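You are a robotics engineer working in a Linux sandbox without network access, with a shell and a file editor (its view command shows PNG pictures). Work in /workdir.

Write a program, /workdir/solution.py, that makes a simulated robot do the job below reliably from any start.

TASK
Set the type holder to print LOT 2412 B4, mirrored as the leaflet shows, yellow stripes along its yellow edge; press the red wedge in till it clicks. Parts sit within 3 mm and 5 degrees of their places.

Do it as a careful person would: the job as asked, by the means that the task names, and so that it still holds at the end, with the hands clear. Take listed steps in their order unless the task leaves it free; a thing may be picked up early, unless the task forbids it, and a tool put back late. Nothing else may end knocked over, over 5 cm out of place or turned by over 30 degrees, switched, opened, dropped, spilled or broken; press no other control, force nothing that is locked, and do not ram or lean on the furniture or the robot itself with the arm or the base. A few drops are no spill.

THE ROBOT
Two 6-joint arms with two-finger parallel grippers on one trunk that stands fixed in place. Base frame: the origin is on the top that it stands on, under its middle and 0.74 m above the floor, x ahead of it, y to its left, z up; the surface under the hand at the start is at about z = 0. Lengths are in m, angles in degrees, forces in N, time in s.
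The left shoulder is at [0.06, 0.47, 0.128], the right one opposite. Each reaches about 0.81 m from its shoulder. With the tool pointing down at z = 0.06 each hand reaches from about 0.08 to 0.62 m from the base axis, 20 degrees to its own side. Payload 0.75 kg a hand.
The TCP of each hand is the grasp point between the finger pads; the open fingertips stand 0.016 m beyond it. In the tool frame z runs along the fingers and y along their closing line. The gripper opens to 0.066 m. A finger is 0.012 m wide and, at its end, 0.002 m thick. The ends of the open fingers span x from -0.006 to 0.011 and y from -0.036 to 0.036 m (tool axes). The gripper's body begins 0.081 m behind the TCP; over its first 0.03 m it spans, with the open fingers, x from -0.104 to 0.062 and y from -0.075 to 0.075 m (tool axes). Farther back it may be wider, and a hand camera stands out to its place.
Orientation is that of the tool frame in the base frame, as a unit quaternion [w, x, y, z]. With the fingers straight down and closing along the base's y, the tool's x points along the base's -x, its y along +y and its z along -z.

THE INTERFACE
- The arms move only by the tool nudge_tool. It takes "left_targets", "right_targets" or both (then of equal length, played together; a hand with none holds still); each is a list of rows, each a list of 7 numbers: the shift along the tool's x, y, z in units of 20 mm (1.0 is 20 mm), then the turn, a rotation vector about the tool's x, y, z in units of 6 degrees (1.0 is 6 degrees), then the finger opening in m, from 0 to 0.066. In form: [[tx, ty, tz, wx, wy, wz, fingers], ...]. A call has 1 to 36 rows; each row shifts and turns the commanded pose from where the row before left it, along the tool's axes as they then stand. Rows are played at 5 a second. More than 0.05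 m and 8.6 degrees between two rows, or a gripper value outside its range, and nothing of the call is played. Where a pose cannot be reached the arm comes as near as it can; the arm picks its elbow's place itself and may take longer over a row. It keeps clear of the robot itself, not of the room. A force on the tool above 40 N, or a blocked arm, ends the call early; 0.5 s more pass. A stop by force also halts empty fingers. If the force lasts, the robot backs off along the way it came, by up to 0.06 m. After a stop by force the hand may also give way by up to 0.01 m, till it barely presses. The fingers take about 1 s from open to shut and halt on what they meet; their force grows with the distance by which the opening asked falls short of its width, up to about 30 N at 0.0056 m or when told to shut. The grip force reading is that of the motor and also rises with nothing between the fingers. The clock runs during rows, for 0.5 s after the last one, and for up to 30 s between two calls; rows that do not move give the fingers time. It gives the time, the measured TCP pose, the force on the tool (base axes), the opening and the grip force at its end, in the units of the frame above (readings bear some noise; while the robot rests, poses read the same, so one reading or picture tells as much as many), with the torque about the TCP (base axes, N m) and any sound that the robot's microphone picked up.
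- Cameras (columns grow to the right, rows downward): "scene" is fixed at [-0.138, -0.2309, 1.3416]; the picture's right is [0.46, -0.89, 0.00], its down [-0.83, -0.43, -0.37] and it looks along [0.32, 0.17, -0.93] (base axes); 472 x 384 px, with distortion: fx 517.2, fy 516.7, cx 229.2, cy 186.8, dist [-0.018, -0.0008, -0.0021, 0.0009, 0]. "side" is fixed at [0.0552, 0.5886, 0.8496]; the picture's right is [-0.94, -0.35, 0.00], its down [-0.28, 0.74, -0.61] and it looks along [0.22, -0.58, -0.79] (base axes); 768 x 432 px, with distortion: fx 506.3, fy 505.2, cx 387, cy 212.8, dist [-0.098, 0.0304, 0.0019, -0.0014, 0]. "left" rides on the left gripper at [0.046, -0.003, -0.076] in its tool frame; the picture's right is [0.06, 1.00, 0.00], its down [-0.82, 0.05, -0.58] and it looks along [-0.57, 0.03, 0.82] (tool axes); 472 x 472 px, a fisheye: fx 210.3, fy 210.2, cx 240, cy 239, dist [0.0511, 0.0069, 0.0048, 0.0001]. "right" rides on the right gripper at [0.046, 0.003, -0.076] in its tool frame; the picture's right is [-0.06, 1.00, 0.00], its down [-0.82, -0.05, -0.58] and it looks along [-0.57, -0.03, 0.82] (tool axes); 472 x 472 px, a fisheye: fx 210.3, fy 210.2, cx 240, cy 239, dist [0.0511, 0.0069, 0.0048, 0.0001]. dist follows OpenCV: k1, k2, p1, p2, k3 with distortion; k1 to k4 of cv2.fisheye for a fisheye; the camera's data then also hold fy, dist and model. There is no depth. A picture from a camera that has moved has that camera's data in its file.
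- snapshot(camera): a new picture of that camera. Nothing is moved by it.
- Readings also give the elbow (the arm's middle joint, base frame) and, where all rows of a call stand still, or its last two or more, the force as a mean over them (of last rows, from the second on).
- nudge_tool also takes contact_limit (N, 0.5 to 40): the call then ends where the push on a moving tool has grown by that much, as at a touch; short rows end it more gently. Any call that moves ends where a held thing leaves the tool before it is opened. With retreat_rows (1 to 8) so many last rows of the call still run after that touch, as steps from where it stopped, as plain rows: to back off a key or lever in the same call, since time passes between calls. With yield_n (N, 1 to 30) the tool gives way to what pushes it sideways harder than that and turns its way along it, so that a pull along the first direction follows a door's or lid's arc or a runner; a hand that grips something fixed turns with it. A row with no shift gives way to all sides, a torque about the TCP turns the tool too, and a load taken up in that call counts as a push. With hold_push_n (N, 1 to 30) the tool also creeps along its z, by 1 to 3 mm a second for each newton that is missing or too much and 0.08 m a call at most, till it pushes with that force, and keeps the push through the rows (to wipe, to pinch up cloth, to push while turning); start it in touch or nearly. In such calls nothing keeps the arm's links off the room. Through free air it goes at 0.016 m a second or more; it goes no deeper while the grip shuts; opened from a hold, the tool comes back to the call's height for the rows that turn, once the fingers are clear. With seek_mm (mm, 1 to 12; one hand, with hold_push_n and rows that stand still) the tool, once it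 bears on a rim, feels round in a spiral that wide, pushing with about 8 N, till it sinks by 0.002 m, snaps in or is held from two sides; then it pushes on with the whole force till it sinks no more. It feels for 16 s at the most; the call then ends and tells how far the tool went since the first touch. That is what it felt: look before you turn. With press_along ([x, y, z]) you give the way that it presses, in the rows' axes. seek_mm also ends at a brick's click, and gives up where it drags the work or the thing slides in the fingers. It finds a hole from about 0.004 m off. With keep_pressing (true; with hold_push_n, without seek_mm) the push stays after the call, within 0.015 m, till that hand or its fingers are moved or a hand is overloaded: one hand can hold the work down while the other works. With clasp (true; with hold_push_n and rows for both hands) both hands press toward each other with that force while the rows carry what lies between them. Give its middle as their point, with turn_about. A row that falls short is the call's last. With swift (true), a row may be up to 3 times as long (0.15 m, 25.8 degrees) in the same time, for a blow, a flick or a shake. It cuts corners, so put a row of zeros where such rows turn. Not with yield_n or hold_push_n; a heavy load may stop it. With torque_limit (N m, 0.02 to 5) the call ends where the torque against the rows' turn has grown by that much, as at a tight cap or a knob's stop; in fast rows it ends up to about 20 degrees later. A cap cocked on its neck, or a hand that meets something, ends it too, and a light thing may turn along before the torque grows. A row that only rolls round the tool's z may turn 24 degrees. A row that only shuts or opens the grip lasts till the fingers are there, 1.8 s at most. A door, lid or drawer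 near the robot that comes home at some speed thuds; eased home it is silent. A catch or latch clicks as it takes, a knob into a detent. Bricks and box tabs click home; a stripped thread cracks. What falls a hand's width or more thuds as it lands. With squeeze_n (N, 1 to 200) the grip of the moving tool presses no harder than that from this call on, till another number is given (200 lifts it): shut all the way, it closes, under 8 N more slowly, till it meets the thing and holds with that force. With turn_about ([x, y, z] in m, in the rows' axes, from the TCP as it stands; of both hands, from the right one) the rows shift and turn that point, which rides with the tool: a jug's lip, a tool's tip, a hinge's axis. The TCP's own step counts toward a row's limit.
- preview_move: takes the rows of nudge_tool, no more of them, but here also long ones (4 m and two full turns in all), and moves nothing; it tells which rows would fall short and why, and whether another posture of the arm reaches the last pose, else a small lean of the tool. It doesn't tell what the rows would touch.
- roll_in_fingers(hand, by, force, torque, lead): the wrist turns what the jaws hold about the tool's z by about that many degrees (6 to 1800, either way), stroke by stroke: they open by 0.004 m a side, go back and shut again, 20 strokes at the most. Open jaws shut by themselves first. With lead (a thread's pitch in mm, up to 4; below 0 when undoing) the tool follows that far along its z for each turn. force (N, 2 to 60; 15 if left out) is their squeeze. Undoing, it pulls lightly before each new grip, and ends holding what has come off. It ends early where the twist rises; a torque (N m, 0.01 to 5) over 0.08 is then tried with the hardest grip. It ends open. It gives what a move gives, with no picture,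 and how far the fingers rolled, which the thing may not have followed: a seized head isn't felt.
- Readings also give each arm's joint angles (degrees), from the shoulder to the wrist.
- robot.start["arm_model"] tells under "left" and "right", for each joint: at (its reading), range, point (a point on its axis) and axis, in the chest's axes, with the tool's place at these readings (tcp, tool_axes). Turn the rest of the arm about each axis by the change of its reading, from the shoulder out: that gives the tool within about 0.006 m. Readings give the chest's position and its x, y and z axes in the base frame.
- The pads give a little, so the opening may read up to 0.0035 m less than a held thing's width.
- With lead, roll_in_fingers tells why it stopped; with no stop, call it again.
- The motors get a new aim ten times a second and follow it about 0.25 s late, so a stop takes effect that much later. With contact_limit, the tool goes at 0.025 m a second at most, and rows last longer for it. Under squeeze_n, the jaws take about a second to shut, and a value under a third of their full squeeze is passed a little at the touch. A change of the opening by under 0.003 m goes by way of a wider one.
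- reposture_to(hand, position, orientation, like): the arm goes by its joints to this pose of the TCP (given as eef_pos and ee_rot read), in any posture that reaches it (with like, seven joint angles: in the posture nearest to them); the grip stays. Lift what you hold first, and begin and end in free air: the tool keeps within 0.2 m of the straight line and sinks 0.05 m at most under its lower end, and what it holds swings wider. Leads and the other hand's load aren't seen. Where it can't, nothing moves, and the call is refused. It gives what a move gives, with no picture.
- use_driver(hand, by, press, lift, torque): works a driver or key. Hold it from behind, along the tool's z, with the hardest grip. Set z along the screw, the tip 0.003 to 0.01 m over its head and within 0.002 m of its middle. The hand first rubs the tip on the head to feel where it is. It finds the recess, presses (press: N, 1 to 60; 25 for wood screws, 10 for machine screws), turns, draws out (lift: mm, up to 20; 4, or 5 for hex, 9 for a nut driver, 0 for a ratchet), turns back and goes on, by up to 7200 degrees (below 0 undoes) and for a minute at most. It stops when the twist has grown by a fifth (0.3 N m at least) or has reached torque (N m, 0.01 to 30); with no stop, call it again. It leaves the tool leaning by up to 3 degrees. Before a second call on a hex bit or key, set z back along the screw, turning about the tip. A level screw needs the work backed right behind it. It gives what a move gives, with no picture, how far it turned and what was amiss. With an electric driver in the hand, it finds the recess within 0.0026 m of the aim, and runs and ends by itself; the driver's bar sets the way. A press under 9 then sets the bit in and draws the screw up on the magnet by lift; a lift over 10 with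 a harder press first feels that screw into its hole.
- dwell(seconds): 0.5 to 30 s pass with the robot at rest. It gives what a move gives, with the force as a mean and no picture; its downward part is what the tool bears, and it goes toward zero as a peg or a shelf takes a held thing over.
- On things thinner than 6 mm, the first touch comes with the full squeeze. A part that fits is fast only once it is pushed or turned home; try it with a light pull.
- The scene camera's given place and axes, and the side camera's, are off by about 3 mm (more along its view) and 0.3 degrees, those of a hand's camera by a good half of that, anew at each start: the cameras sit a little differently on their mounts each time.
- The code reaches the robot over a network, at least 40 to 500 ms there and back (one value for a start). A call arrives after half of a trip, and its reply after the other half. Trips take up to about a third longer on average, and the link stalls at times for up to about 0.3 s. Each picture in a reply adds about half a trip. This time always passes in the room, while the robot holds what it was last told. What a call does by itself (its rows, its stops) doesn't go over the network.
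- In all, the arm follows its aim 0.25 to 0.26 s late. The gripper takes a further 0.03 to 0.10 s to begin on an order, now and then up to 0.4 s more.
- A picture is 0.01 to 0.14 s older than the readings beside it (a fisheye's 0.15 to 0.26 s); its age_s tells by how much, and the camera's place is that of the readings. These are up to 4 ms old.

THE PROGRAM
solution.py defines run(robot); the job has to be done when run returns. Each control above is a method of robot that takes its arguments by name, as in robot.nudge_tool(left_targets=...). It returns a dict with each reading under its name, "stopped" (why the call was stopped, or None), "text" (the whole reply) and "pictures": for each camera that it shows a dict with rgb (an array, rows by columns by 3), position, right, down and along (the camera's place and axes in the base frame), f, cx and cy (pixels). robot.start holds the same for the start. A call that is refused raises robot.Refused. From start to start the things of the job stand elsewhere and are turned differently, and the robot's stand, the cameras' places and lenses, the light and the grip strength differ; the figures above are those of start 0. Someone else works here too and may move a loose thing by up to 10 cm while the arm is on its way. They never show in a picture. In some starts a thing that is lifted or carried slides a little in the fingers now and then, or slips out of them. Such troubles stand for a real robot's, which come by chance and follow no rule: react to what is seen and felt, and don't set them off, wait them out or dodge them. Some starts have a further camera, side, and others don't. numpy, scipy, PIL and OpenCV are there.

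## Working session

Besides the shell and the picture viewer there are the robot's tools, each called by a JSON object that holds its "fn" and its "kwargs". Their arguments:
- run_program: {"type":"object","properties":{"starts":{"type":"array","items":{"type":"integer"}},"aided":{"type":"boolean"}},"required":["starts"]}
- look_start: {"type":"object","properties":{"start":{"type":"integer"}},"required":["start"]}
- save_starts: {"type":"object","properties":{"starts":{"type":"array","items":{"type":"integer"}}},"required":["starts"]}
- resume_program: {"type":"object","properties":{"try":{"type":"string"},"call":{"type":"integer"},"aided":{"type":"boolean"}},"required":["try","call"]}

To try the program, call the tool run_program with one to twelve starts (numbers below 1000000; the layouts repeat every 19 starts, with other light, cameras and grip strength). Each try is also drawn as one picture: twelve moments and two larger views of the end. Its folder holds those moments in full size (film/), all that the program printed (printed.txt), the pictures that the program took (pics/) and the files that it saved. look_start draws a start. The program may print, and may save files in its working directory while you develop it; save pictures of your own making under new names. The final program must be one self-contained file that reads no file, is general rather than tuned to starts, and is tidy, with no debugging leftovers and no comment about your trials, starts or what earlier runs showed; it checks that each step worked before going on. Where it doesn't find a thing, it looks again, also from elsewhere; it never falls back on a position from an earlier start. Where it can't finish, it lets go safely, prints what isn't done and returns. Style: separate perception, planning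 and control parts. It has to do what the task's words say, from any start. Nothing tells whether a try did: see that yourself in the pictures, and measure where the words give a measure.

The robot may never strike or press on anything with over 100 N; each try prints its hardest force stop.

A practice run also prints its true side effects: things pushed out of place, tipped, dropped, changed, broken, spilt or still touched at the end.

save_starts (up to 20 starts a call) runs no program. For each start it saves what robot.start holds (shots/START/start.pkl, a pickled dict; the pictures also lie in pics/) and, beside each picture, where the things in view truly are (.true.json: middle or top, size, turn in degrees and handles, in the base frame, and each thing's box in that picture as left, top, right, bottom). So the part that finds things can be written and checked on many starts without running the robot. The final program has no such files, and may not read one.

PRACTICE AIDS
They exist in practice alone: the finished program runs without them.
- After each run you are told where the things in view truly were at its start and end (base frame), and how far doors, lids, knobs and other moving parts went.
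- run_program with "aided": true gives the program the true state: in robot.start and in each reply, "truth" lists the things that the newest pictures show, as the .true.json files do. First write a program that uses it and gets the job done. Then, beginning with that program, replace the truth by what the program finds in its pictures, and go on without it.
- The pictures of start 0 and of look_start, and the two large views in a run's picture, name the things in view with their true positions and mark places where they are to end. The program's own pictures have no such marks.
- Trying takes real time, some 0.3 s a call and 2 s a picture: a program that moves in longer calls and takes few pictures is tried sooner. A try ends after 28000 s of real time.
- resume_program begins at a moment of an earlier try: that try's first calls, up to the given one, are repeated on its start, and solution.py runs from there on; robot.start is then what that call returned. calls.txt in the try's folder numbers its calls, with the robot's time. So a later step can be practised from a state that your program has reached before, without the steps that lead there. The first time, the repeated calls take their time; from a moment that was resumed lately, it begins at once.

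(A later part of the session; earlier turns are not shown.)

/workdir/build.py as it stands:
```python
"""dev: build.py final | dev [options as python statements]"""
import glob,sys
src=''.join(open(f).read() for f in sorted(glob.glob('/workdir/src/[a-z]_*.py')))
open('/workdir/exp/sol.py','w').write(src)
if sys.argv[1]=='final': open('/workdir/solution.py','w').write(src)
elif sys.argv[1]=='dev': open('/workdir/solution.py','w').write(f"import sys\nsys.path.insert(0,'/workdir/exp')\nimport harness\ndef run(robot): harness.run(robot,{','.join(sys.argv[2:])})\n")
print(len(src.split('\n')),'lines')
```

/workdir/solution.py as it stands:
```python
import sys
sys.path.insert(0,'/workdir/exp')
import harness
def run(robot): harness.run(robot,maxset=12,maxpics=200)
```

```bash
cd /workdir; grep -n "LIGHT" src/*; cat src/g_world.py src/i_arm.py
```

```text
src/c_looks.py:5:DARK, YELLOW, RED, LIGHT, ANY, UNSEEN = range(6)


# ---------------------------------------------------------------- perception: the state of the table

ROW = ["L", "O", "T", "space", "2", "4", "1", "2", "space", "B", "4", "wedge"]
WIDTHS = np.array([10 if label == "space" else 16 for label in ROW]) * MM
SLOTS = 91 * MM - np.cumsum(WIDTHS) + WIDTHS / 2

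# Room that the arms keep out of: the robot's own stand, the back of the table and its far corners.
POLE = [span((-20, -20, 0), (20, 20, 900))] + column(0, 0, 45, 60)
ARM_FEET = [box for y in (-470, 470) for box in column(60, y, 98, 20) + [span((8, y - 52, 0), (112, y + 52, 170))]]
WALL = span((695, -900, 0), (900, 900, 900))
CORNERS = [span((x, 290 * side, 0), (900, 900 * side, top)) for x, top in ((565, 90), (600, 140)) for side in (-1, 1)]

FAR_SIDE = flat_frame(0.47, 0, 0, -90 * DEG)
GROUND = np.array([(x, y, 0.01) for x in np.arange(0, 0.57, 0.02) for y in np.arange(-0.56, 0.57, 0.02)])


def ground_distance(point):
    return np.linalg.norm((GROUND - point)[:, :2], axis=1)


@dataclass(eq=False)
class Load:
    """A piece in the fingers. `seen` is its pose to the hand's camera, `goal` that of its transfer."""
    thing: Thing
    seen: np.ndarray
    goal: np.ndarray
    visible: bool = False


class World:
    """What the pictures tell of the table, the holder and the row that stands in it.

    `row` holds the places of the set pieces along the holder, of which those from index `unchecked` on are due for a check.
    `traces` tells where pieces were lost from sight, and `unseen` how urgently each point of the ground is to be searched.
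    """

    def __init__(self, start, models):
        self.calibration = Calibration(models)
        scene = start["pictures"]["scene"]
        self.leaflet_score, self.leaflet = find_leaflet([View(scene, camera_frame(scene))], FAR_SIDE, 0.12, (37, 9))
        self.holder, self.pieces, self.trays, self.views = None, [], [], []
        self.row, self.unchecked, self.traces = [], None, {}
        self.unseen = np.ones(len(GROUND))

    def fixtures(self):
        return leaflet_boxes(self.leaflet @ frame(None, -8 * MM * Y)) + POLE + ARM_FEET + [WALL]

    def covered(self, points):
        """Whether the points lie under the leaflet, whose print can pass for pieces."""
        return span((-212, 0, -50), (212, 400, 50)).placed(self.leaflet).holds(points)

    def contents(self):
        return list(zip(ROW, self.row))

    def holder_boxes(self):
        return [] if self.holder is None else holder_boxes(self.holder.latest) + row_boxes(self.holder.latest, self.contents())

    def entry(self, gap):
        """Where along the channel the next piece would stand, a gap away from the row."""
        return SLOTS[len(self.row)] - gap + min(0, self.row[-1] - SLOTS[len(self.row) - 1] if self.row else 0)

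    def add_to_row(self, x):
        """Notes a new piece, which has pushed the others along."""
        self.row.append(x)
        shortfall = np.minimum(np.array(self.row) - SLOTS[:len(self.row)], 0)
        self.row = list(SLOTS[:len(self.row)] + np.maximum.accumulate(shortfall[::-1])[::-1])

    def labelled(self, label):
        return [thing for thing in self.pieces if thing.label == label]

    def missing(self):
        wanted = ROW[len(self.row):]
        return [label for k, label in enumerate(wanted) if wanted[:k + 1].count(label) > len(self.labelled(label))]

    def suspect(self, point):
        """Marks the ground round a point as the first to be searched, the nearer the sooner."""
        distance = ground_distance(point)
        self.unseen = np.where(distance < 0.14, 10 + 100 * (distance < 0.04), np.minimum(self.unseen, 1))

    def forget(self, thing):
        self.pieces.remove(thing)
        self.traces[thing.label] = thing.latest[:3, 3]

    def loosen_holder(self):
        """Allows for the holder having shifted a little."""
        pose = self.holder.latest
        self.holder = Thing(HOLDER, pose, pose, np.array([3 * MM, 3 * MM, 0.05 * MM, 2 * DEG]), pose)

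    def take_in(self, model, joints, width, load, picture):
        """Adds a hand camera's picture to the map and the calibration, and returns it as a view."""
        look = Look(model, joints)
        view = View(picture, look.camera(), self.calibration.doubt(look))
        if load is not None:
            sighting = find_load(view, load.thing.form, load.seen, model.camera_mount(), self.holder_boxes()[:1])
            load.visible = sighting is not None
            load.seen = inverse(view.pose) @ sighting.pose if sighting else load.seen
            view.load = load.thing.form.box(load.seen)
        view.screens = [box for box in self.fixtures() if box.holds(view.eye, 0.4)]
        view.fingers = finger_outline(model.camera_mount(), width)
        pairs = []
        for note in self.note_holder, self.note_pieces:
            pairs += note(look, view)
            if len(pairs) > len(look.ties):
                self.adjust(look, view, pairs)
        model.mend = view.pose @ inverse(model.camera(joints)[0])
        self.note_ground(view)
        return view

    def adjust(self, look, view, pairs):
        """Corrects the view's pose and the things' places by the sightings paired with them."""
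        for thing, sighting in pairs[len(look.ties):]:
            self.calibration.tie(look, thing, sighting)
        self.calibration.solve(2 if view.doubt[1] < 0.5 * DEG else 4)
        view.pose, view.doubt = look.camera(), self.calibration.doubt(look)
        for thing in filter(None, self.pieces + [self.holder]):
            thing.latest = thing.pose
        for thing, sighting in pairs:
            thing.latest = levelled(sighting, view.pose, thing.pose)

    def note_holder(self, look, view):
        holder, shown = self.holder, 0
        if holder is not None and holder.misses == 0:
            points = apply(holder.latest, HOLDER.points)
            shown = np.mean(view.shows(points) & (np.linalg.norm(points - view.eye, axis=1) < 0.4))
            if shown < 0.15:
                return []
        sighting = find_holder(view, holder and holder.latest, self.contents())
        if sighting is None or holder is None or not self.calibration.agrees(look, holder, sighting):
            if sighting is None or not sighting.marked or sighting.shown < 0.3:
                if shown > 0.45:
                    holder.misses += 1
                return []
            self.holder = holder = Thing.at(sighting, 0, 0.05 * MM)
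            holder.misses = 3
        whole = view.shows(apply(sighting.pose, HOLDER.points)).mean() > 0.7
        holder.misses, holder.view = 0 if whole else max(holder.misses - 1, 0), view
        return [(holder, sighting)]

    def note_pieces(self, look, view):
        screens = self.holder_boxes()
        exposed = [thing for thing in self.pieces if plainly_shown(view, thing.box, screens)]
        tracked = [track(view, thing.form, thing.latest, screens) for thing in self.pieces
                   if np.linalg.norm(thing.latest[:3, 3] - view.eye) < SIGHT and view.shows(thing.box.corners()).mean() > 0.6]
        pairs = []
        for sighting in find_pieces(view, screens, list(filter(None, tracked))):
            thing = min(self.pieces, key=lambda thing: apart(thing.latest, sighting.pose), default=None)
            if thing is None or apart(thing.latest, sighting.pose) > 0.016 + view.doubt[0]:
                thing = None
            elif thing in dict(pairs):
                continue
            elif not self.same(look, thing, sighting):
                telling = thing in exposed or sighting.faced > thing.faced and sighting.form is thing.form
                if not telling and sighting.merit / sighting.distance < 0.8 * thing.clarity:
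                    continue
                self.pieces.remove(thing)
                thing = None
            if thing is None:
                thing = Thing.at(sighting, 2 * MM, 2.5 * MM)
                self.pieces.append(thing)
            thing.note(sighting, view)
            pairs.append((thing, sighting))
        for thing in exposed:
            if thing.view is not view and thing in self.pieces:
                thing.misses += 1 + (np.linalg.norm(thing.latest[:3, 3] - view.eye) < 0.19)
                if thing.misses > 1:
                    self.forget(thing)
        return pairs

    def same(self, look, thing, sighting):
        """Whether a sighting shows this thing as it stood. Turns the sighting round to match where its ends look alike."""
        if sighting.form is not thing.form:
            return False
        if not sighting.form.directed and not sighting.faced and sighting.pose[:3, 0] @ thing.latest[:3, 0] < 0:
            sighting.turn_round()
        return sighting.pose[:3, 0] @ thing.latest[:3, 0] > 0.9 and self.calibration.agrees(look, thing, sighting)

    def note_ground(self, view):
        rays = GROUND - view.eye
        distance = np.linalg.norm(rays, axis=1)
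        framed = np.all([view.frames(GROUND + 0.02 * way) for way in (X, -X, Y, -Y)], 0)
        self.unseen[framed & view.shows(GROUND) & (distance < 0.31) & (-rays[:, 2] > 0.78 * distance)] = 0
        self.unseen[self.covered(GROUND) | np.any([box.holds(GROUND, 5 * MM) for box in self.fixtures()], 0)] = 0
        self.views = self.views[-24:] + [view]

    def note_furniture(self):
        """Finds the trays and the leaflet in the pictures so far, from their corrected poses."""
        views = [view for view in self.views if view.doubt[1] < 0.6 * DEG]
        if views:
            self.trays = find_trays(views, self.holder_boxes())
            for view in views:
                view.screens = POLE
            score, pose = find_leaflet(views, self.leaflet, *((0.02, (13, 5)) if self.leaflet_score > 0.3 else (0.12, (37, 9))))
            if score > 0.3:
                self.leaflet_score, self.leaflet = score, pose
                self.pieces = [thing for thing in self.pieces if not self.covered(thing.latest[:3, 3])]

    def stray(self, view):
        return find_stray(view, self.holder.latest, self.contents()) if self.holder.view is view else None

    def read_row(self, view):
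        """Updates the places of the row's pieces. Tells for each whether it stands right, or None if it does not show."""
        holder = self.holder.latest
        boxes, verdicts = row_boxes(holder, self.contents()), []
        for index, (label, x) in enumerate(self.contents()):
            screens = boxes[:index] + boxes[index + 1:]
            verdict, shift = check_slot(view, label, holder @ frame(None, (x, 0, FLOOR)), screens)
            self.row[index] = x + shift
            verdicts.append(verdict)
        return verdicts


# ---------------------------------------------------------------- control: one arm

class Arm:
    """Drives one arm in joint space and makes up for the way its soft joints trail their command."""

    LAG = np.array([0.13, 1.0, 0.4, 0.11, 0.2, 0.14]) * DEG
    STIFFNESS = np.array([150.0, 265.0, 250.0, 100.0, 100.0, 30.0])

    def __init__(self, robot, hand, sounds):
        self.robot, self.hand, self.sounds = robot, hand, sounds
        self.model = Kinematics(robot.start, hand)
        self.bias, self.way, self.opening = np.zeros(6), np.zeros(6), 0.066
        self.read(robot.start)
        self.command = self.joints.copy()

    def read(self, reply):
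        w, x, y, z = reply[self.hand + "_ee_rot"]
        pose = frame(Rotation.from_quat([x, y, z, w]).as_matrix(), reply[self.hand + "_eef_pos"])
        coarse = np.radians(reply[self.hand + "_joint angles"])[[0, 1, 3, 4, 5, 6]]
        fine = self.model.nominal_joints(pose, coarse)
        self.joints = coarse if fine is None else fine
        self.width = reply[self.hand + "_width"]
        self.force = np.array(reply[self.hand + "_ft_force"])
        self.sounds += re.findall("snap|pop", str(reply.get("heard")))
        self.stopped = reply.get("stopped") or "out of reach" * ("out of reach" in reply.get("text", ""))

    @property
    def pose(self):
        return self.model.pose(self.joints)

    def rows(self, commands):
        """The argument that takes the command through these joint angles."""
        poses = [self.model.nominal(joints) for joints in [self.command] + commands]
        steps = [difference(a, b) for a, b in zip(poses, poses[1:])]
        return {self.hand + "_targets": [(step / np.repeat([0.02, 6 * DEG], 3)).tolist() + [self.opening] for step in steps]}

    def play(self, commands):
        """Sends commanded joint angles. Returns whether all of them were played."""
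        for first in range(0, len(commands), 36):
            part = commands[first:first + 36]
            self.read(self.robot.nudge_tool(**self.rows(part)))
            self.command = part[-1]
            if self.stopped:
                self.command, self.way = self.joints + self.bias, np.zeros(6)
                return False
        return True

    def permits(self, stops):
        """Whether the robot, which keeps its own distance from itself, would reach the last two of these joint angles."""
        commands = [self.command]
        for stop in np.array(stops) + self.bias:
            count = min(int(np.abs(stop - commands[-1]).max() / (14 * DEG)) + 1, 36 // len(stops))
            commands += list(np.linspace(commands[-1], stop, count + 1)[1:])
        try:
            text = self.robot.preview_move(**self.rows(commands[1:]))["text"]
        except self.robot.Refused:
            return True
        short = re.search(r"fall short: row ([\d, ]+)", text)
        return short is None or max(map(int, re.findall(r"\d+", short.group(1)))) < len(commands) - 1 - count

    def between(self, start, end, stride):
        """Commands on the joint-space line from start to end, at most `stride` apart."""
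        count = 1
        while True:
            commands = [start + (end - start) * (i / count) for i in range(count + 1)]
            poses = [self.model.nominal(joints) for joints in commands]
            steps = np.array([difference(a, b) for a, b in zip(poses, poses[1:])])
            excess = max(np.linalg.norm(steps[:, :3], axis=1).max() / stride,
                         np.linalg.norm(steps[:, 3:], axis=1).max() / (8.3 * DEG))
            if excess <= 1:
                return commands[1:]
            count = max(count + 1, int(count * excess))

    def settle(self):
        """Puts half of the standing offset down to the command having drifted from its reckoning."""
        self.command, self.bias = self.command - self.bias / 2, self.bias / 2

    def follow(self, route, free=True):
        """Moves through (joints, stride) legs. In free air, the end shows the standing offset of each joint."""
        commands, command, joints = [], self.command, self.joints
        for goal, stride in route:
            way = np.where(np.abs(goal - joints) > 0.06 * DEG, np.sign(goal - joints), 0)
            taken_up = command + np.abs(way) * (way - self.way) * self.LAG
            end = np.where(way != 0, goal + self.bias + way * self.LAG, command)
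            if np.abs(taken_up - command).max() > 0.1 * DEG:
                commands += self.between(command, taken_up, 0.045)
            commands += self.between(taken_up, end, stride)
            command, joints, self.way = end, goal, np.where(way != 0, way, self.way)
        if not self.play(commands + [command]):
            return False
        if free:
            self.bias = np.where(way != 0, command - self.joints - way * self.LAG, self.bias)
        return True

    def bear(self, force):
        """Changes the force that the tool puts on what it touches, without steering it aside."""
        change = self.model.jacobian(self.joints)[:3].T @ force / self.STIFFNESS
        end = self.command + change
        return self.play(self.between(self.command, end, 0.004) + [end])

    def set_fingers(self, opening):
        self.opening = float(opening)
        return self.play([self.command])
```

```bash
cd /workdir; python3 build.py dev maxset=12 maxpics=220; cat solution.py; rm -rf src_bak5; cp -r src src_bak5; df -h /workdir | tail -1; du -sh runs
```

```text
2370 lines
import sys
sys.path.insert(0,'/workdir/exp')
import harness
def run(robot): harness.run(robot,maxset=12,maxpics=220)
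/dev/vda        252G   11G   71G  14% /
7.4G	runs
```

{"fn": "run_program", "kwargs": {"starts": [95,96,97,98,99,100,101,102,103,104,105,106], "aided": true}}

```text
start 95: the program ran to its end; ended at 676 s after 375 calls; force stops 0; side effects: none; picture: runs/022_start95/film.png
truly, at the start (base frame, m): type holder middle [0.285, -0.04, 0.011], turned -90.0 degrees; letter l type middle [0.034, -0.108, 0.011], turned 39.0 degrees; letter o type middle [0.032, 0.159, 0.011], turned 46.0 degrees; letter t type middle [0.493, 0.275, 0.011], turned -134.0 degrees; brass space middle [0.107, 0.139, 0.009], turned 82.0 degrees; figure two type middle [0.335, -0.19, 0.011], turned -111.0 degrees; figure four type middle [0.182, -0.097, 0.011], turned 58.0 degrees; figure one type middle [0.426, 0.372, 0.011], turned -110.0 degrees; figure two type middle [0.162, 0.0, 0.011], turned 155.0 degrees; brass space middle [0.445, 0.22, 0.009], turned 109.0 degrees; letter b type middle [0.143, 0.08, 0.011], turned -50.0 degrees; figure four type middle [0.378, 0.021, 0.011], turned 142.0 degrees; lock wedge middle [0.3, -0.325, 0.018], turned -104.0 degrees; figure seven type middle [0.293, 0.195, 0.016], turned -90.0 degrees; type case middle [0.262, 0.215, 0.005], turned -90.0 degrees; figure eight type middle [0.231, 0.155, 0.016], turned -90.0 degrees
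truly, at the end (base frame, m): type holder middle [0.285, -0.04, 0.011], turned -90.0 degrees; letter l type middle [0.247, -0.123, 0.025], turned -90.0 degrees; letter o type middle [0.247, -0.107, 0.025], turned -90.0 degrees; letter t type middle [0.247, -0.091, 0.025], turned -90.0 degrees; brass space middle [0.247, -0.004, 0.023], turned -90.0 degrees; figure two type middle [0.247, -0.065, 0.025], turned -90.0 degrees; figure four type middle [0.247, -0.049, 0.025], turned -90.0 degrees; figure one type middle [0.247, -0.033, 0.025], turned -90.0 degrees; figure two type middle [0.247, -0.017, 0.025], turned -90.0 degrees; brass space middle [0.247, -0.078, 0.023], turned 90.0 degrees; letter b type middle [0.247, 0.009, 0.025], turned -90.0 degrees; figure four type middle [0.247, 0.025, 0.025], turned -91.0 degrees; lock wedge middle [0.247, 0.043, 0.027], turned 90.0 degrees; figure five type middle [0.223, -0.357, 0.016], turned -85.0 degrees; type case middle [0.253, -0.335, 0.005], turned -85.0 degrees; figure three type middle [0.217, -0.277, 0.016], turned -85.0 degrees
[375] Done: the row is set and the wedge has clicked.
[375] end real 1057s cpu 123s pics 94

start 96: the program ran to its end; ended at 829 s after 453 calls; force stops 0; side effects: none; picture: runs/022_start96/film.png
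truly, at the start (base frame, m): type holder middle [0.346, 0.077, 0.011], turned 98.0 degrees; letter l type middle [0.38, -0.178, 0.011], turned 156.0 degrees; letter o type middle [0.245, 0.494, 0.011], turned -166.0 degrees; letter t type middle [0.407, 0.384, 0.011], turned -139.0 degrees; brass space middle [0.208, 0.155, 0.009], turned -88.0 degrees; figure two type middle [0.128, -0.023, 0.011], turned -101.0 degrees; figure four type middle [0.338, -0.383, 0.011], turned 121.0 degrees; figure one type middle [0.05, 0.241, 0.011], turned 138.0 degrees; figure two type middle [0.011, -0.09, 0.011], turned -131.0 degrees; brass space middle [0.283, 0.244, 0.014], turned 70.0 degrees; letter b type middle [0.17, 0.047, 0.011], turned -13.0 degrees; figure four type middle [0.41, -0.07, 0.011], turned 73.0 degrees; lock wedge middle [0.046, -0.278, 0.013], turned 67.0 degrees; figure three type middle [0.231, -0.135, 0.016], turned -90.0 degrees; type case middle [0.262, -0.195, 0.005], turned -90.0 degrees; figure eight type middle [0.239, 0.25, 0.016], turned -93.0 degrees
truly, at the end (base frame, m): type holder middle [0.346, 0.077, 0.011], turned 98.0 degrees; letter l type middle [0.371, 0.164, 0.025], turned 98.0 degrees; letter o type middle [0.373, 0.148, 0.025], turned 98.0 degrees; letter t type middle [0.376, 0.133, 0.025], turned 98.0 degrees; brass space middle [0.377, 0.12, 0.023], turned 98.0 degrees; figure two type middle [0.379, 0.107, 0.025], turned 98.0 degrees; figure four type middle [0.382, 0.091, 0.025], turned 98.0 degrees; figure one type middle [0.384, 0.075, 0.025], turned 98.0 degrees; figure two type middle [0.387, 0.059, 0.025], turned 98.0 degrees; brass space middle [0.389, 0.046, 0.023], turned -81.0 degrees; letter b type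 middle [0.391, 0.032, 0.025], turned 98.0 degrees; figure four type middle [0.393, 0.017, 0.025], turned 99.0 degrees; lock wedge middle [0.395, 0.001, 0.027], turned 99.0 degrees; type case middle [0.273, 0.309, 0.005], turned -93.0 degrees; figure seven type middle [0.303, 0.288, 0.016], turned -93.0 degrees; figure eight type middle [0.239, 0.25, 0.016], turned -93.0 degrees
[453] Done: the row is set and the wedge has clicked.
[453] end real 1214s cpu 156s pics 106

start 97: the program ran to its end; ended at 934 s after 529 calls; force stops 0; side effects: none; picture: runs/022_start97/film.png
truly, at the start (base frame, m): type holder middle [0.256, -0.063, 0.011], turned -6.0 degrees; letter l type middle [0.257, -0.172, 0.011], turned 68.0 degrees; letter o type middle [0.175, 0.205, 0.011], turned -5.0 degrees; letter t type middle [0.112, -0.035, 0.011], turned -82.0 degrees; brass space middle [0.109, 0.29, 0.009], turned -169.0 degrees; figure two type middle [0.305, -0.47, 0.011], turned -93.0 degrees; figure four type middle [0.324, -0.266, 0.016], turned 161.0 degrees; figure one type middle [0.315, 0.049, 0.011], turned 148.0 degrees; figure two type middle [0.429, -0.299, 0.011], turned -108.0 degrees; brass space middle [0.202, 0.119, 0.009], turned -129.0 degrees; letter b type middle [0.477, 0.233, 0.011], turned -34.0 degrees; figure four type middle [0.079, -0.228, 0.011], turned -75.0 degrees; lock wedge middle [0.419, -0.159, 0.013], turned -68.0 degrees; figure eight type middle [0.281, 0.105, 0.016], turned -90.0 degrees; figure five type middle [0.27, -0.354, 0.016], turned -94.0 degrees; figure three type middle [0.276, -0.274, 0.016], turned -94.0 degrees
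truly, at the end (base frame, m): type holder middle [0.256, -0.063, 0.011], turned -6.0 degrees; letter l type middle [0.334, -0.109, 0.025], turned -6.0 degrees; letter o type middle [0.318, -0.107, 0.025], turned -6.0 degrees; letter t type middle [0.302, -0.105, 0.025], turned -6.0 degrees; brass space middle [0.29, -0.104, 0.023], turned 174.0 degrees; figure two type middle [0.277, -0.103, 0.025], turned -6.0 degrees; figure four type middle [0.187, -0.093, 0.025], turned -7.0 degrees; figure one type middle [0.245, -0.099, 0.025], turned -6.0 degrees; figure two type middle [0.229, -0.097, 0.025], turned -6.0 degrees; brass space middle [0.216, -0.096, 0.023], turned 174.0 degrees; letter b type middle [0.203, -0.095, 0.025], turned -7.0 degrees; figure four type middle [0.261, -0.101, 0.025], turned -6.0 degrees; lock wedge middle [0.17, -0.091, 0.027], turned -7.0 degrees; figure five type middle [0.27, -0.354, 0.016], turned -94.0 degrees; type case middle [0.302, -0.336, 0.005], turned -94.0 degrees; figure three type middle [0.276, -0.274, 0.016], turned -94.0 degrees
[529] Done: the row is set and the wedge has clicked.
[529] end real 1271s cpu 154s pics 112

start 98: the program ran to its end; ended at 949 s after 458 calls; force stops 0; side effects: none; picture: runs/022_start98/film.png
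truly, at the start (base frame, m): type holder middle [0.377, 0.019, 0.011], turned 90.0 degrees; letter l type middle [0.171, -0.05, 0.011], turned 171.0 degrees; letter o type middle [0.276, 0.051, 0.011], turned 99.0 degrees; letter t type middle [0.481, 0.269, 0.011], turned 136.0 degrees; brass space middle [0.441, 0.375, 0.009], turned -110.0 degrees; figure two type middle [0.48, -0.092, 0.011], turned 113.0 degrees; figure four type middle [0.433, -0.359, 0.011], turned 87.0 degrees; figure one type middle [0.377, 0.451, 0.011], turned 43.0 degrees; figure two type middle [0.299, -0.442, 0.011], turned 115.0 degrees; brass space middle [0.218, 0.084, 0.009], turned 176.0 degrees; letter b type middle [0.107, 0.302, 0.011], turned -66.0 degrees; figure four type middle [0.169, -0.125, 0.011], turned 37.0 degrees; lock wedge middle [0.433, -0.313, 0.013], turned 179.0 degrees; figure eight type middle [0.281, 0.205, 0.016], turned -90.0 degrees; figure five type middle [0.281, -0.265, 0.016], turned -90.0 degrees; figure three type middle [0.281, -0.185, 0.016], turned -90.0 degrees
truly, at the end (base frame, m): type holder middle [0.377, 0.019, 0.011], turned 90.0 degrees; letter l type middle [0.414, 0.102, 0.025], turned 90.0 degrees; letter o type middle [0.414, 0.086, 0.025], turned 90.0 degrees; letter t type middle [0.415, 0.07, 0.025], turned 90.0 degrees; brass space middle [0.414, 0.057, 0.023], turned -90.0 degrees; figure two type middle [0.414, 0.044, 0.025], turned 90.0 degrees; figure four type middle [0.415, 0.028, 0.025], turned 90.0 degrees; figure one type middle [0.414, 0.012, 0.025], turned 90.0 degrees; figure two type middle [0.415, -0.004, 0.025], turned 90.0 degrees; brass space middle [0.414, -0.017, 0.023], turned -90.0 degrees; letter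 b type middle [0.415, -0.03, 0.025], turned 90.0 degrees; figure four type middle [0.415, -0.046, 0.025], turned 90.0 degrees; lock wedge middle [0.415, -0.064, 0.027], turned -89.0 degrees; figure five type middle [0.281, -0.265, 0.016], turned -90.0 degrees; type case middle [0.312, 0.265, 0.005], turned -90.0 degrees; figure seven type middle [0.343, 0.245, 0.016], turned -90.0 degrees
[458] Done: the row is set and the wedge has clicked.
[458] end real 1302s cpu 133s pics 106

start 99: the program ran to its end; ended at 786 s after 395 calls; force stops 0; side effects: none; picture: runs/022_start99/film.png
truly, at the start (base frame, m): type holder middle [0.327, 0.011, 0.011], turned -90.0 degrees; letter l type middle [0.317, -0.417, 0.011], turned 166.0 degrees; letter o type middle [0.432, 0.298, 0.011], turned 148.0 degrees; letter t type middle [0.215, 0.114, 0.011], turned -115.0 degrees; brass space middle [0.143, 0.004, 0.009], turned -85.0 degrees; figure two type middle [0.187, 0.041, 0.011], turned -84.0 degrees; figure four type middle [0.415, -0.125, 0.011], turned -144.0 degrees; figure one type middle [0.22, 0.408, 0.011], turned 30.0 degrees; figure two type middle [0.44, -0.335, 0.011], turned 78.0 degrees; brass space middle [0.418, 0.148, 0.009], turned 94.0 degrees; letter b type middle [0.431, 0.071, 0.011], turned -77.0 degrees; figure four type middle [0.463, -0.196, 0.011], turned 162.0 degrees; lock wedge middle [0.199, -0.353, 0.013], turned -152.0 degrees; figure eight type middle [0.281, 0.205, 0.016], turned -90.0 degrees; figure seven type middle [0.343, 0.245, 0.016], turned -90.0 degrees; figure three type middle [0.281, -0.185, 0.016], turned -90.0 degrees
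truly, at the end (base frame, m): type holder middle [0.327, 0.011, 0.011], turned -90.0 degrees; letter l type middle [0.289, -0.072, 0.025], turned -90.0 degrees; letter o type middle [0.289, -0.056, 0.025], turned -90.0 degrees; letter t type middle [0.289, -0.04, 0.025], turned -90.0 degrees; brass space middle [0.289, 0.047, 0.023], turned 90.0 degrees; figure two type middle [0.289, 0.034, 0.025], turned -90.0 degrees; figure four type middle [0.289, 0.077, 0.025], turned -90.0 degrees; figure one type middle [0.289, 0.018, 0.025], turned -90.0 degrees; figure two type middle [0.289, -0.014, 0.025], turned -90.0 degrees; brass space middle [0.289, -0.027, 0.023], turned -90.0 degrees; letter b type middle [0.289, 0.06, 0.025], turned -90.0 degrees; figure four type middle [0.289, 0.002, 0.025], turned -90.0 degrees; lock wedge middle [0.289, 0.094, 0.027], turned -90.0 degrees; figure five type middle [0.281, -0.265, 0.016], turned -90.0 degrees; type case middle [0.312, 0.265, 0.005], turned -90.0 degrees; figure seven type middle [0.343, 0.245, 0.016], turned -90.0 degrees
[168] Trying again: the fingers do not get round the piece
[395] Done: the row is set and the wedge has clicked.
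[395] end real 1141s cpu 130s pics 99

start 100: the program ran to its end; ended at 1025 s after 506 calls; force stops 0; side effects: none; picture: runs/022_start100/film.png
truly, at the start (base frame, m): type holder middle [0.33, 0.008, 0.011], turned -177.0 degrees; letter l type middle [0.087, -0.114, 0.011], turned -138.0 degrees; letter o type middle [0.305, 0.104, 0.011], turned 82.0 degrees; letter t type middle [0.201, 0.315, 0.008], turned 38.0 degrees; brass space middle [0.107, 0.212, 0.009], turned 60.0 degrees; figure two type middle [0.397, -0.277, 0.016], turned 179.0 degrees; figure four type middle [0.386, -0.437, 0.011], turned 166.0 degrees; figure one type middle [0.447, 0.223, 0.011], turned -39.0 degrees; figure two type middle [0.323, -0.358, 0.011], turned -133.0 degrees; brass space middle [0.196, 0.105, 0.009], turned 21.0 degrees; letter b type middle [0.134, 0.06, 0.011], turned 12.0 degrees; figure four type middle [0.401, -0.361, 0.011], turned 145.0 degrees; lock wedge middle [0.134, -0.306, 0.013], turned -175.0 degrees; figure five type middle [0.327, -0.224, 0.016], turned -93.0 degrees; figure three type middle [0.331, -0.144, 0.016], turned -93.0 degrees; type case middle [0.359, -0.205, 0.005], turned -93.0 degrees
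truly, at the end (base frame, m): type holder middle [0.33, 0.006, 0.011], turned -177.0 degrees; letter l type middle [0.245, 0.039, 0.025], turned -177.0 degrees; letter o type middle [0.261, 0.04, 0.025], turned -177.0 degrees; letter t type middle [0.277, 0.041, 0.025], turned -177.0 degrees; brass space middle [0.29, 0.041, 0.023], turned -177.0 degrees; figure two type middle [0.351, 0.045, 0.025], turned -177.0 degrees; figure four type middle [0.319, 0.044, 0.025], turned -177.0 degrees; figure one type middle [0.335, 0.044, 0.025], turned -177.0 degrees; figure two type middle [0.303, 0.043, 0.025], turned -177.0 degrees; brass space middle [0.364, 0.046, 0.023], turned -177.0 degrees; letter b type middle [0.377, 0.047, 0.025], turned -177.0 degrees; figure four type middle [0.393, 0.048, 0.025], turned -177.0 degrees; lock wedge middle [0.41, 0.049, 0.027], turned -177.0 degrees; type case middle [0.312, 0.265, 0.005], turned -90.0 degrees; figure seven type middle [0.343, 0.245, 0.016], turned -90.0 degrees; figure five type middle [0.327, -0.224, 0.016], turned -93.0 degrees
[112] Trying again: the grip does not have the piece's width
[506] Done: the row is set and the wedge has clicked.
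[506] end real 1379s cpu 151s pics 115

start 101: the program ran to its end; ended at 767 s after 514 calls; force stops 0; side effects: none; picture: runs/022_start101/film.png
truly, at the start (base frame, m): type holder middle [0.318, -0.057, 0.011], turned -103.0 degrees; letter l type middle [0.194, -0.412, 0.011], turned -23.0 degrees; letter o type middle [0.137, 0.027, 0.011], turned 103.0 degrees; letter t type middle [0.401, 0.359, 0.011], turned 114.0 degrees; brass space middle [0.418, 0.315, 0.009], turned -144.0 degrees; figure two type middle [0.136, -0.05, 0.011], turned 37.0 degrees; figure four type middle [0.183, -0.094, 0.011], turned -158.0 degrees; figure one type middle [0.119, 0.325, 0.011], turned -174.0 degrees; figure two type middle [0.369, -0.209, 0.011], turned -161.0 degrees; brass space middle [0.121, 0.117, 0.009], turned 140.0 degrees; letter b type middle [0.412, 0.13, 0.011], turned -72.0 degrees; figure four type middle [0.159, -0.324, 0.011], turned -176.0 degrees; lock wedge middle [0.278, -0.373, 0.018], turned -47.0 degrees; figure seven type middle [0.293, 0.195, 0.016], turned -90.0 degrees; leaflet middle [0.546, -0.145, 0.133], turned -98.0 degrees; figure three type middle [0.231, -0.235, 0.016], turned -90.0 degrees
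truly, at the end (base frame, m): type holder middle [0.318, -0.057, 0.011], turned -103.0 degrees; letter l type middle [0.263, -0.129, 0.025], turned -103.0 degrees; letter o type middle [0.267, -0.113, 0.025], turned -103.0 degrees; letter t type middle [0.27, -0.098, 0.025], turned -103.0 degrees; brass space middle [0.291, -0.013, 0.023], turned 77.0 degrees; figure two type middle [0.276, -0.072, 0.025], turned -103.0 degrees; figure four type middle [0.28, -0.057, 0.025], turned -103.0 degrees; figure one type middle [0.284, -0.041, 0.025], turned -103.0 degrees; figure two type middle [0.288, -0.026, 0.025], turned -103.0 degrees; brass space middle [0.273, -0.085, 0.023], turned -103.0 degrees; letter b type middle [0.293, 0.0, 0.025], turned -103.0 degrees; figure four type middle [0.297, 0.015, 0.025], turned -103.0 degrees; lock wedge middle [0.301, 0.032, 0.027], turned 77.0 degrees; figure five type middle [0.231, -0.315, 0.016], turned -90.0 degrees; type case middle [0.262, -0.295, 0.005], turned -90.0 degrees; desk calendar middle [0.597, -0.48, 0.065], turned -105.0 degrees
[65] Trying again: the right arm did not get there (out of reach)
[514] Done: the row is set and the wedge has clicked.
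[514] end real 1193s cpu 143s pics 105

start 102: the program ran to its end; ended at 1020 s after 519 calls; force stops 0; side effects: none; picture: runs/022_start102/film.png
truly, at the start (base frame, m): type holder middle [0.335, -0.021, 0.011], turned -93.0 degrees; letter l type middle [0.279, -0.327, 0.016], turned 99.0 degrees; letter o type middle [0.192, 0.214, 0.011], turned 130.0 degrees; letter t type middle [0.301, 0.421, 0.011], turned -121.0 degrees; brass space middle [0.205, -0.038, 0.009], turned -146.0 degrees; figure two type middle [0.399, -0.273, 0.008], turned -7.0 degrees; figure four type middle [0.191, -0.425, 0.011], turned 121.0 degrees; figure one type middle [0.159, 0.115, 0.011], turned -67.0 degrees; figure two type middle [0.541, -0.298, 0.011], turned -74.0 degrees; brass space middle [0.462, 0.329, 0.009], turned 92.0 degrees; letter b type middle [0.132, 0.311, 0.011], turned -62.0 degrees; figure four type middle [0.446, 0.029, 0.011], turned -142.0 degrees; lock wedge middle [0.43, -0.108, 0.013], turned 170.0 degrees; figure three type middle [0.262, -0.193, 0.016], turned -86.0 degrees; type case middle [0.297, -0.251, 0.005], turned -86.0 degrees; figure five type middle [0.267, -0.273, 0.016], turned -86.0 degrees
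truly, at the end (base frame, m): type holder middle [0.335, -0.022, 0.011], turned -93.0 degrees; letter l type middle [0.293, -0.102, 0.025], turned -93.0 degrees; letter o type middle [0.294, -0.086, 0.025], turned -93.0 degrees; letter t type middle [0.295, -0.07, 0.025], turned -93.0 degrees; brass space middle [0.295, -0.057, 0.023], turned 87.0 degrees; figure two type middle [0.298, 0.003, 0.025], turned -93.0 degrees; figure four type middle [0.297, -0.028, 0.025], turned -93.0 degrees; figure one type middle [0.298, -0.012, 0.025], turned -93.0 degrees; figure two type middle [0.296, -0.044, 0.025], turned -93.0 degrees; brass space middle [0.299, 0.016, 0.023], turned -93.0 degrees; letter b type middle [0.3, 0.029, 0.025], turned -93.0 degrees; figure four type middle [0.301, 0.045, 0.025], turned -93.0 degrees; lock wedge middle [0.301, 0.063, 0.027], turned 87.0 degrees; figure five type middle [0.267, -0.273, 0.016], turned -86.0 degrees; type case middle [0.312, 0.265, 0.005], turned -90.0 degrees; figure seven type middle [0.343, 0.245, 0.016], turned -90.0 degrees
[519] Done: the row is set and the wedge has clicked.
[519] end real 1440s cpu 210s pics 134

start 103: the program ran to its end; ended at 790 s after 395 calls; force stops 0; side effects: none; picture: runs/022_start103/film.png
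truly, at the start (base frame, m): type holder middle [0.335, -0.09, 0.011], turned -90.0 degrees; letter l type middle [0.459, -0.462, 0.011], turned -160.0 degrees; letter o type middle [0.164, 0.31, 0.011], turned 61.0 degrees; letter t type middle [0.428, 0.044, 0.011], turned -116.0 degrees; brass space middle [0.239, -0.027, 0.009], turned -69.0 degrees; figure two type middle [0.168, -0.006, 0.011], turned 45.0 degrees; figure four type middle [0.203, -0.1, 0.011], turned -5.0 degrees; figure one type middle [0.529, 0.193, 0.011], turned 38.0 degrees; figure two type middle [0.135, -0.28, 0.011], turned 54.0 degrees; brass space middle [0.147, 0.057, 0.009], turned -16.0 degrees; letter b type middle [0.134, 0.144, 0.011], turned 98.0 degrees; figure four type middle [0.432, -0.086, 0.011], turned -44.0 degrees; lock wedge middle [0.206, -0.161, 0.013], turned -134.0 degrees; figure seven type middle [0.343, 0.145, 0.016], turned -90.0 degrees; figure eight type middle [0.281, 0.105, 0.016], turned -90.0 degrees; type case middle [0.312, 0.165, 0.005], turned -90.0 degrees
truly, at the end (base frame, m): type holder middle [0.334, -0.09, 0.011], turned -90.0 degrees; letter l type middle [0.297, -0.173, 0.025], turned -90.0 degrees; letter o type middle [0.297, -0.157, 0.025], turned -90.0 degrees; letter t type middle [0.297, -0.141, 0.025], turned -90.0 degrees; brass space middle [0.297, -0.054, 0.023], turned -90.0 degrees; figure two type middle [0.297, -0.115, 0.025], turned -90.0 degrees; figure four type middle [0.297, -0.099, 0.025], turned -90.0 degrees; figure one type middle [0.297, -0.083, 0.025], turned -90.0 degrees; figure two type middle [0.297, -0.067, 0.025], turned -90.0 degrees; brass space middle [0.297, -0.128, 0.023], turned 90.0 degrees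; letter b type middle [0.297, -0.041, 0.025], turned -90.0 degrees; figure four type middle [0.297, -0.025, 0.025], turned -90.0 degrees; lock wedge middle [0.297, -0.007, 0.027], turned 90.0 degrees; figure five type middle [0.281, -0.365, 0.016], turned -90.0 degrees; type case middle [0.312, -0.345, 0.005], turned -90.0 degrees; figure three type middle [0.281, -0.285, 0.016], turned -90.0 degrees
[395] Done: the row is set and the wedge has clicked.
[395] end real 1165s cpu 135s pics 97

start 104: the program ran to its end; ended at 852 s after 565 calls; force stops 0; side effects: none; picture: runs/022_start104/film.png
truly, at the start (base frame, m): type holder middle [0.194, -0.021, 0.011], turned -152.0 degrees; letter l type middle [0.391, -0.104, 0.011], turned -104.0 degrees; letter o type middle [0.289, 0.218, 0.016], turned -54.0 degrees; letter t type middle [0.237, 0.41, 0.011], turned -156.0 degrees; brass space middle [0.12, 0.264, 0.009], turned -81.0 degrees; figure two type middle [0.395, 0.012, 0.011], turned -134.0 degrees; figure four type middle [0.194, -0.168, 0.011], turned -47.0 degrees; figure one type middle [0.232, 0.307, 0.011], turned 172.0 degrees; figure two type middle [0.31, -0.48, 0.011], turned 143.0 degrees; brass space middle [0.19, 0.232, 0.009], turned -15.0 degrees; letter b type middle [0.393, 0.341, 0.011], turned 32.0 degrees; figure four type middle [0.116, -0.334, 0.011], turned 120.0 degrees; lock wedge middle [0.351, -0.353, 0.013], turned 23.0 degrees; figure eight type middle [0.31, 0.147, 0.016], turned -90.0 degrees; figure seven type middle [0.372, 0.187, 0.016], turned -90.0 degrees; type case middle [0.341, 0.207, 0.005], turned -90.0 degrees
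truly, at the end (base frame, m): type holder middle [0.194, -0.021, 0.011], turned -152.0 degrees; letter l type middle [0.103, -0.027, 0.025], turned -152.0 degrees; letter o type middle [0.118, -0.02, 0.025], turned -152.0 degrees; letter t type middle [0.132, -0.012, 0.025], turned -152.0 degrees; brass space middle [0.208, 0.029, 0.023], turned 28.0 degrees; figure two type middle [0.197, 0.022, 0.025], turned -152.0 degrees; figure four type middle [0.169, 0.008, 0.025], turned -152.0 degrees; figure one type middle [0.183, 0.015, 0.025], turned -152.0 degrees; figure two type middle [0.154, 0.0, 0.025], turned -152.0 degrees; brass space middle [0.143, -0.006, 0.023], turned 28.0 degrees; letter b type middle [0.22, 0.035, 0.025], turned -152.0 degrees; figure four type middle [0.234, 0.042, 0.025], turned -152.0 degrees; lock wedge middle [0.249, 0.05, 0.027], turned 28.0 degrees; figure five type middle [0.231, -0.315, 0.016], turned -90.0 degrees; type case middle [0.262, -0.295, 0.005], turned -90.0 degrees; desk calendar middle [0.597, -0.48, 0.065], turned -105.0 degrees
[565] Done: the row is set and the wedge has clicked.
[565] end real 1241s cpu 132s pics 102

start 105: the program ran to its end; ended at 730 s after 437 calls; force stops 0; side effects: none; picture: runs/022_start105/film.png
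truly, at the start (base frame, m): type holder middle [0.264, -0.003, 0.011], turned -7.0 degrees; letter l type middle [0.449, 0.098, 0.011], turned 75.0 degrees; letter o type middle [0.172, 0.229, 0.011], turned -113.0 degrees; letter t type middle [0.069, 0.312, 0.011], turned -74.0 degrees; brass space middle [0.527, 0.197, 0.009], turned -35.0 degrees; figure two type middle [0.455, -0.001, 0.011], turned -174.0 degrees; figure four type middle [0.412, -0.376, 0.011], turned 104.0 degrees; figure one type middle [0.37, 0.293, 0.016], turned -19.0 degrees; figure two type middle [0.412, -0.071, 0.011], turned -53.0 degrees; brass space middle [0.195, 0.29, 0.009], turned -16.0 degrees; letter b type middle [0.278, 0.113, 0.011], turned 6.0 degrees; figure four type middle [0.394, 0.103, 0.011], turned -60.0 degrees; lock wedge middle [0.427, -0.17, 0.013], turned -177.0 degrees; figure seven type middle [0.345, 0.255, 0.016], turned -90.0 degrees; figure three type middle [0.281, -0.185, 0.016], turned -90.0 degrees; figure eight type middle [0.282, 0.215, 0.016], turned -90.0 degrees
truly, at the end (base frame, m): type holder middle [0.264, -0.003, 0.011], turned -8.0 degrees; letter l type middle [0.341, -0.051, 0.025], turned -8.0 degrees; letter o type middle [0.326, -0.049, 0.025], turned -8.0 degrees; letter t type middle [0.31, -0.047, 0.025], turned -8.0 degrees; brass space middle [0.224, -0.036, 0.023], turned -8.0 degrees; figure two type middle [0.236, -0.037, 0.025], turned -8.0 degrees; figure four type middle [0.268, -0.041, 0.025], turned -8.0 degrees; figure one type middle [0.252, -0.039, 0.025], turned -8.0 degrees; figure two type middle [0.284, -0.043, 0.025], turned -8.0 degrees; brass space middle [0.297, -0.045, 0.023], turned 172.0 degrees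; letter b type middle [0.211, -0.034, 0.025], turned -8.0 degrees; figure four type middle [0.195, -0.032, 0.025], turned -8.0 degrees; lock wedge middle [0.177, -0.029, 0.027], turned 172.0 degrees; figure five type middle [0.281, -0.265, 0.016], turned -90.0 degrees; type case middle [0.314, 0.275, 0.005], turned -90.0 degrees; figure seven type middle [0.345, 0.255, 0.016], turned -90.0 degrees
[46] Trying again: the fingers do not get round the piece
[437] Done: the row is set and the wedge has clicked.
[437] end real 1111s cpu 130s pics 104

start 106: the program ran to its end; ended at 792 s after 393 calls; force stops 0; side effects: none; picture: runs/022_start106/film.png
truly, at the start (base frame, m): type holder middle [0.334, 0.06, 0.011], turned -90.0 degrees; letter l type middle [0.392, -0.077, 0.011], turned 94.0 degrees; letter o type middle [0.234, -0.016, 0.011], turned 36.0 degrees; letter t type middle [0.407, 0.265, 0.011], turned -174.0 degrees; brass space middle [0.125, 0.118, 0.009], turned -105.0 degrees; figure two type middle [0.28, -0.337, 0.011], turned 112.0 degrees; figure four type middle [0.422, -0.161, 0.011], turned -67.0 degrees; figure one type middle [0.272, 0.297, 0.016], turned -23.0 degrees; figure two type middle [0.128, -0.077, 0.011], turned 157.0 degrees; brass space middle [0.252, 0.451, 0.009], turned -155.0 degrees; letter b type middle [0.17, 0.149, 0.011], turned 146.0 degrees; figure four type middle [0.19, 0.022, 0.011], turned 17.0 degrees; lock wedge middle [0.357, -0.386, 0.013], turned 163.0 degrees; figure three type middle [0.281, -0.135, 0.016], turned -90.0 degrees; type case middle [0.312, -0.195, 0.005], turned -90.0 degrees; figure five type middle [0.281, -0.215, 0.016], turned -90.0 degrees
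truly, at the end (base frame, m): type holder middle [0.334, 0.06, 0.011], turned -90.0 degrees; letter l type middle [0.297, -0.023, 0.025], turned -90.0 degrees; letter o type middle [0.297, -0.007, 0.025], turned -90.0 degrees; letter t type middle [0.297, 0.009, 0.025], turned -90.0 degrees; brass space middle [0.297, 0.022, 0.023], turned -90.0 degrees; figure two type middle [0.297, 0.083, 0.025], turned -90.0 degrees; figure four type middle [0.297, 0.125, 0.025], turned -90.0 degrees; figure one type middle [0.297, 0.067, 0.025], turned -90.0 degrees; figure two type middle [0.297, 0.035, 0.025], turned -90.0 degrees; brass space middle [0.297, 0.096, 0.023], turned -90.0 degrees; letter b type middle [0.297, 0.109, 0.025], turned -90.0 degrees; figure four type middle [0.297, 0.051, 0.025], turned -90.0 degrees; lock wedge middle [0.297, 0.143, 0.027], turned -90.0 degrees; type case middle [0.312, 0.315, 0.005], turned -90.0 degrees; figure seven type middle [0.343, 0.295, 0.016], turned -90.0 degrees; figure eight type middle [0.281, 0.255, 0.016], turned -90.0 degrees
[393] Done: the row is set and the wedge has clicked.
[393] end real 1149s cpu 128s pics 97
```

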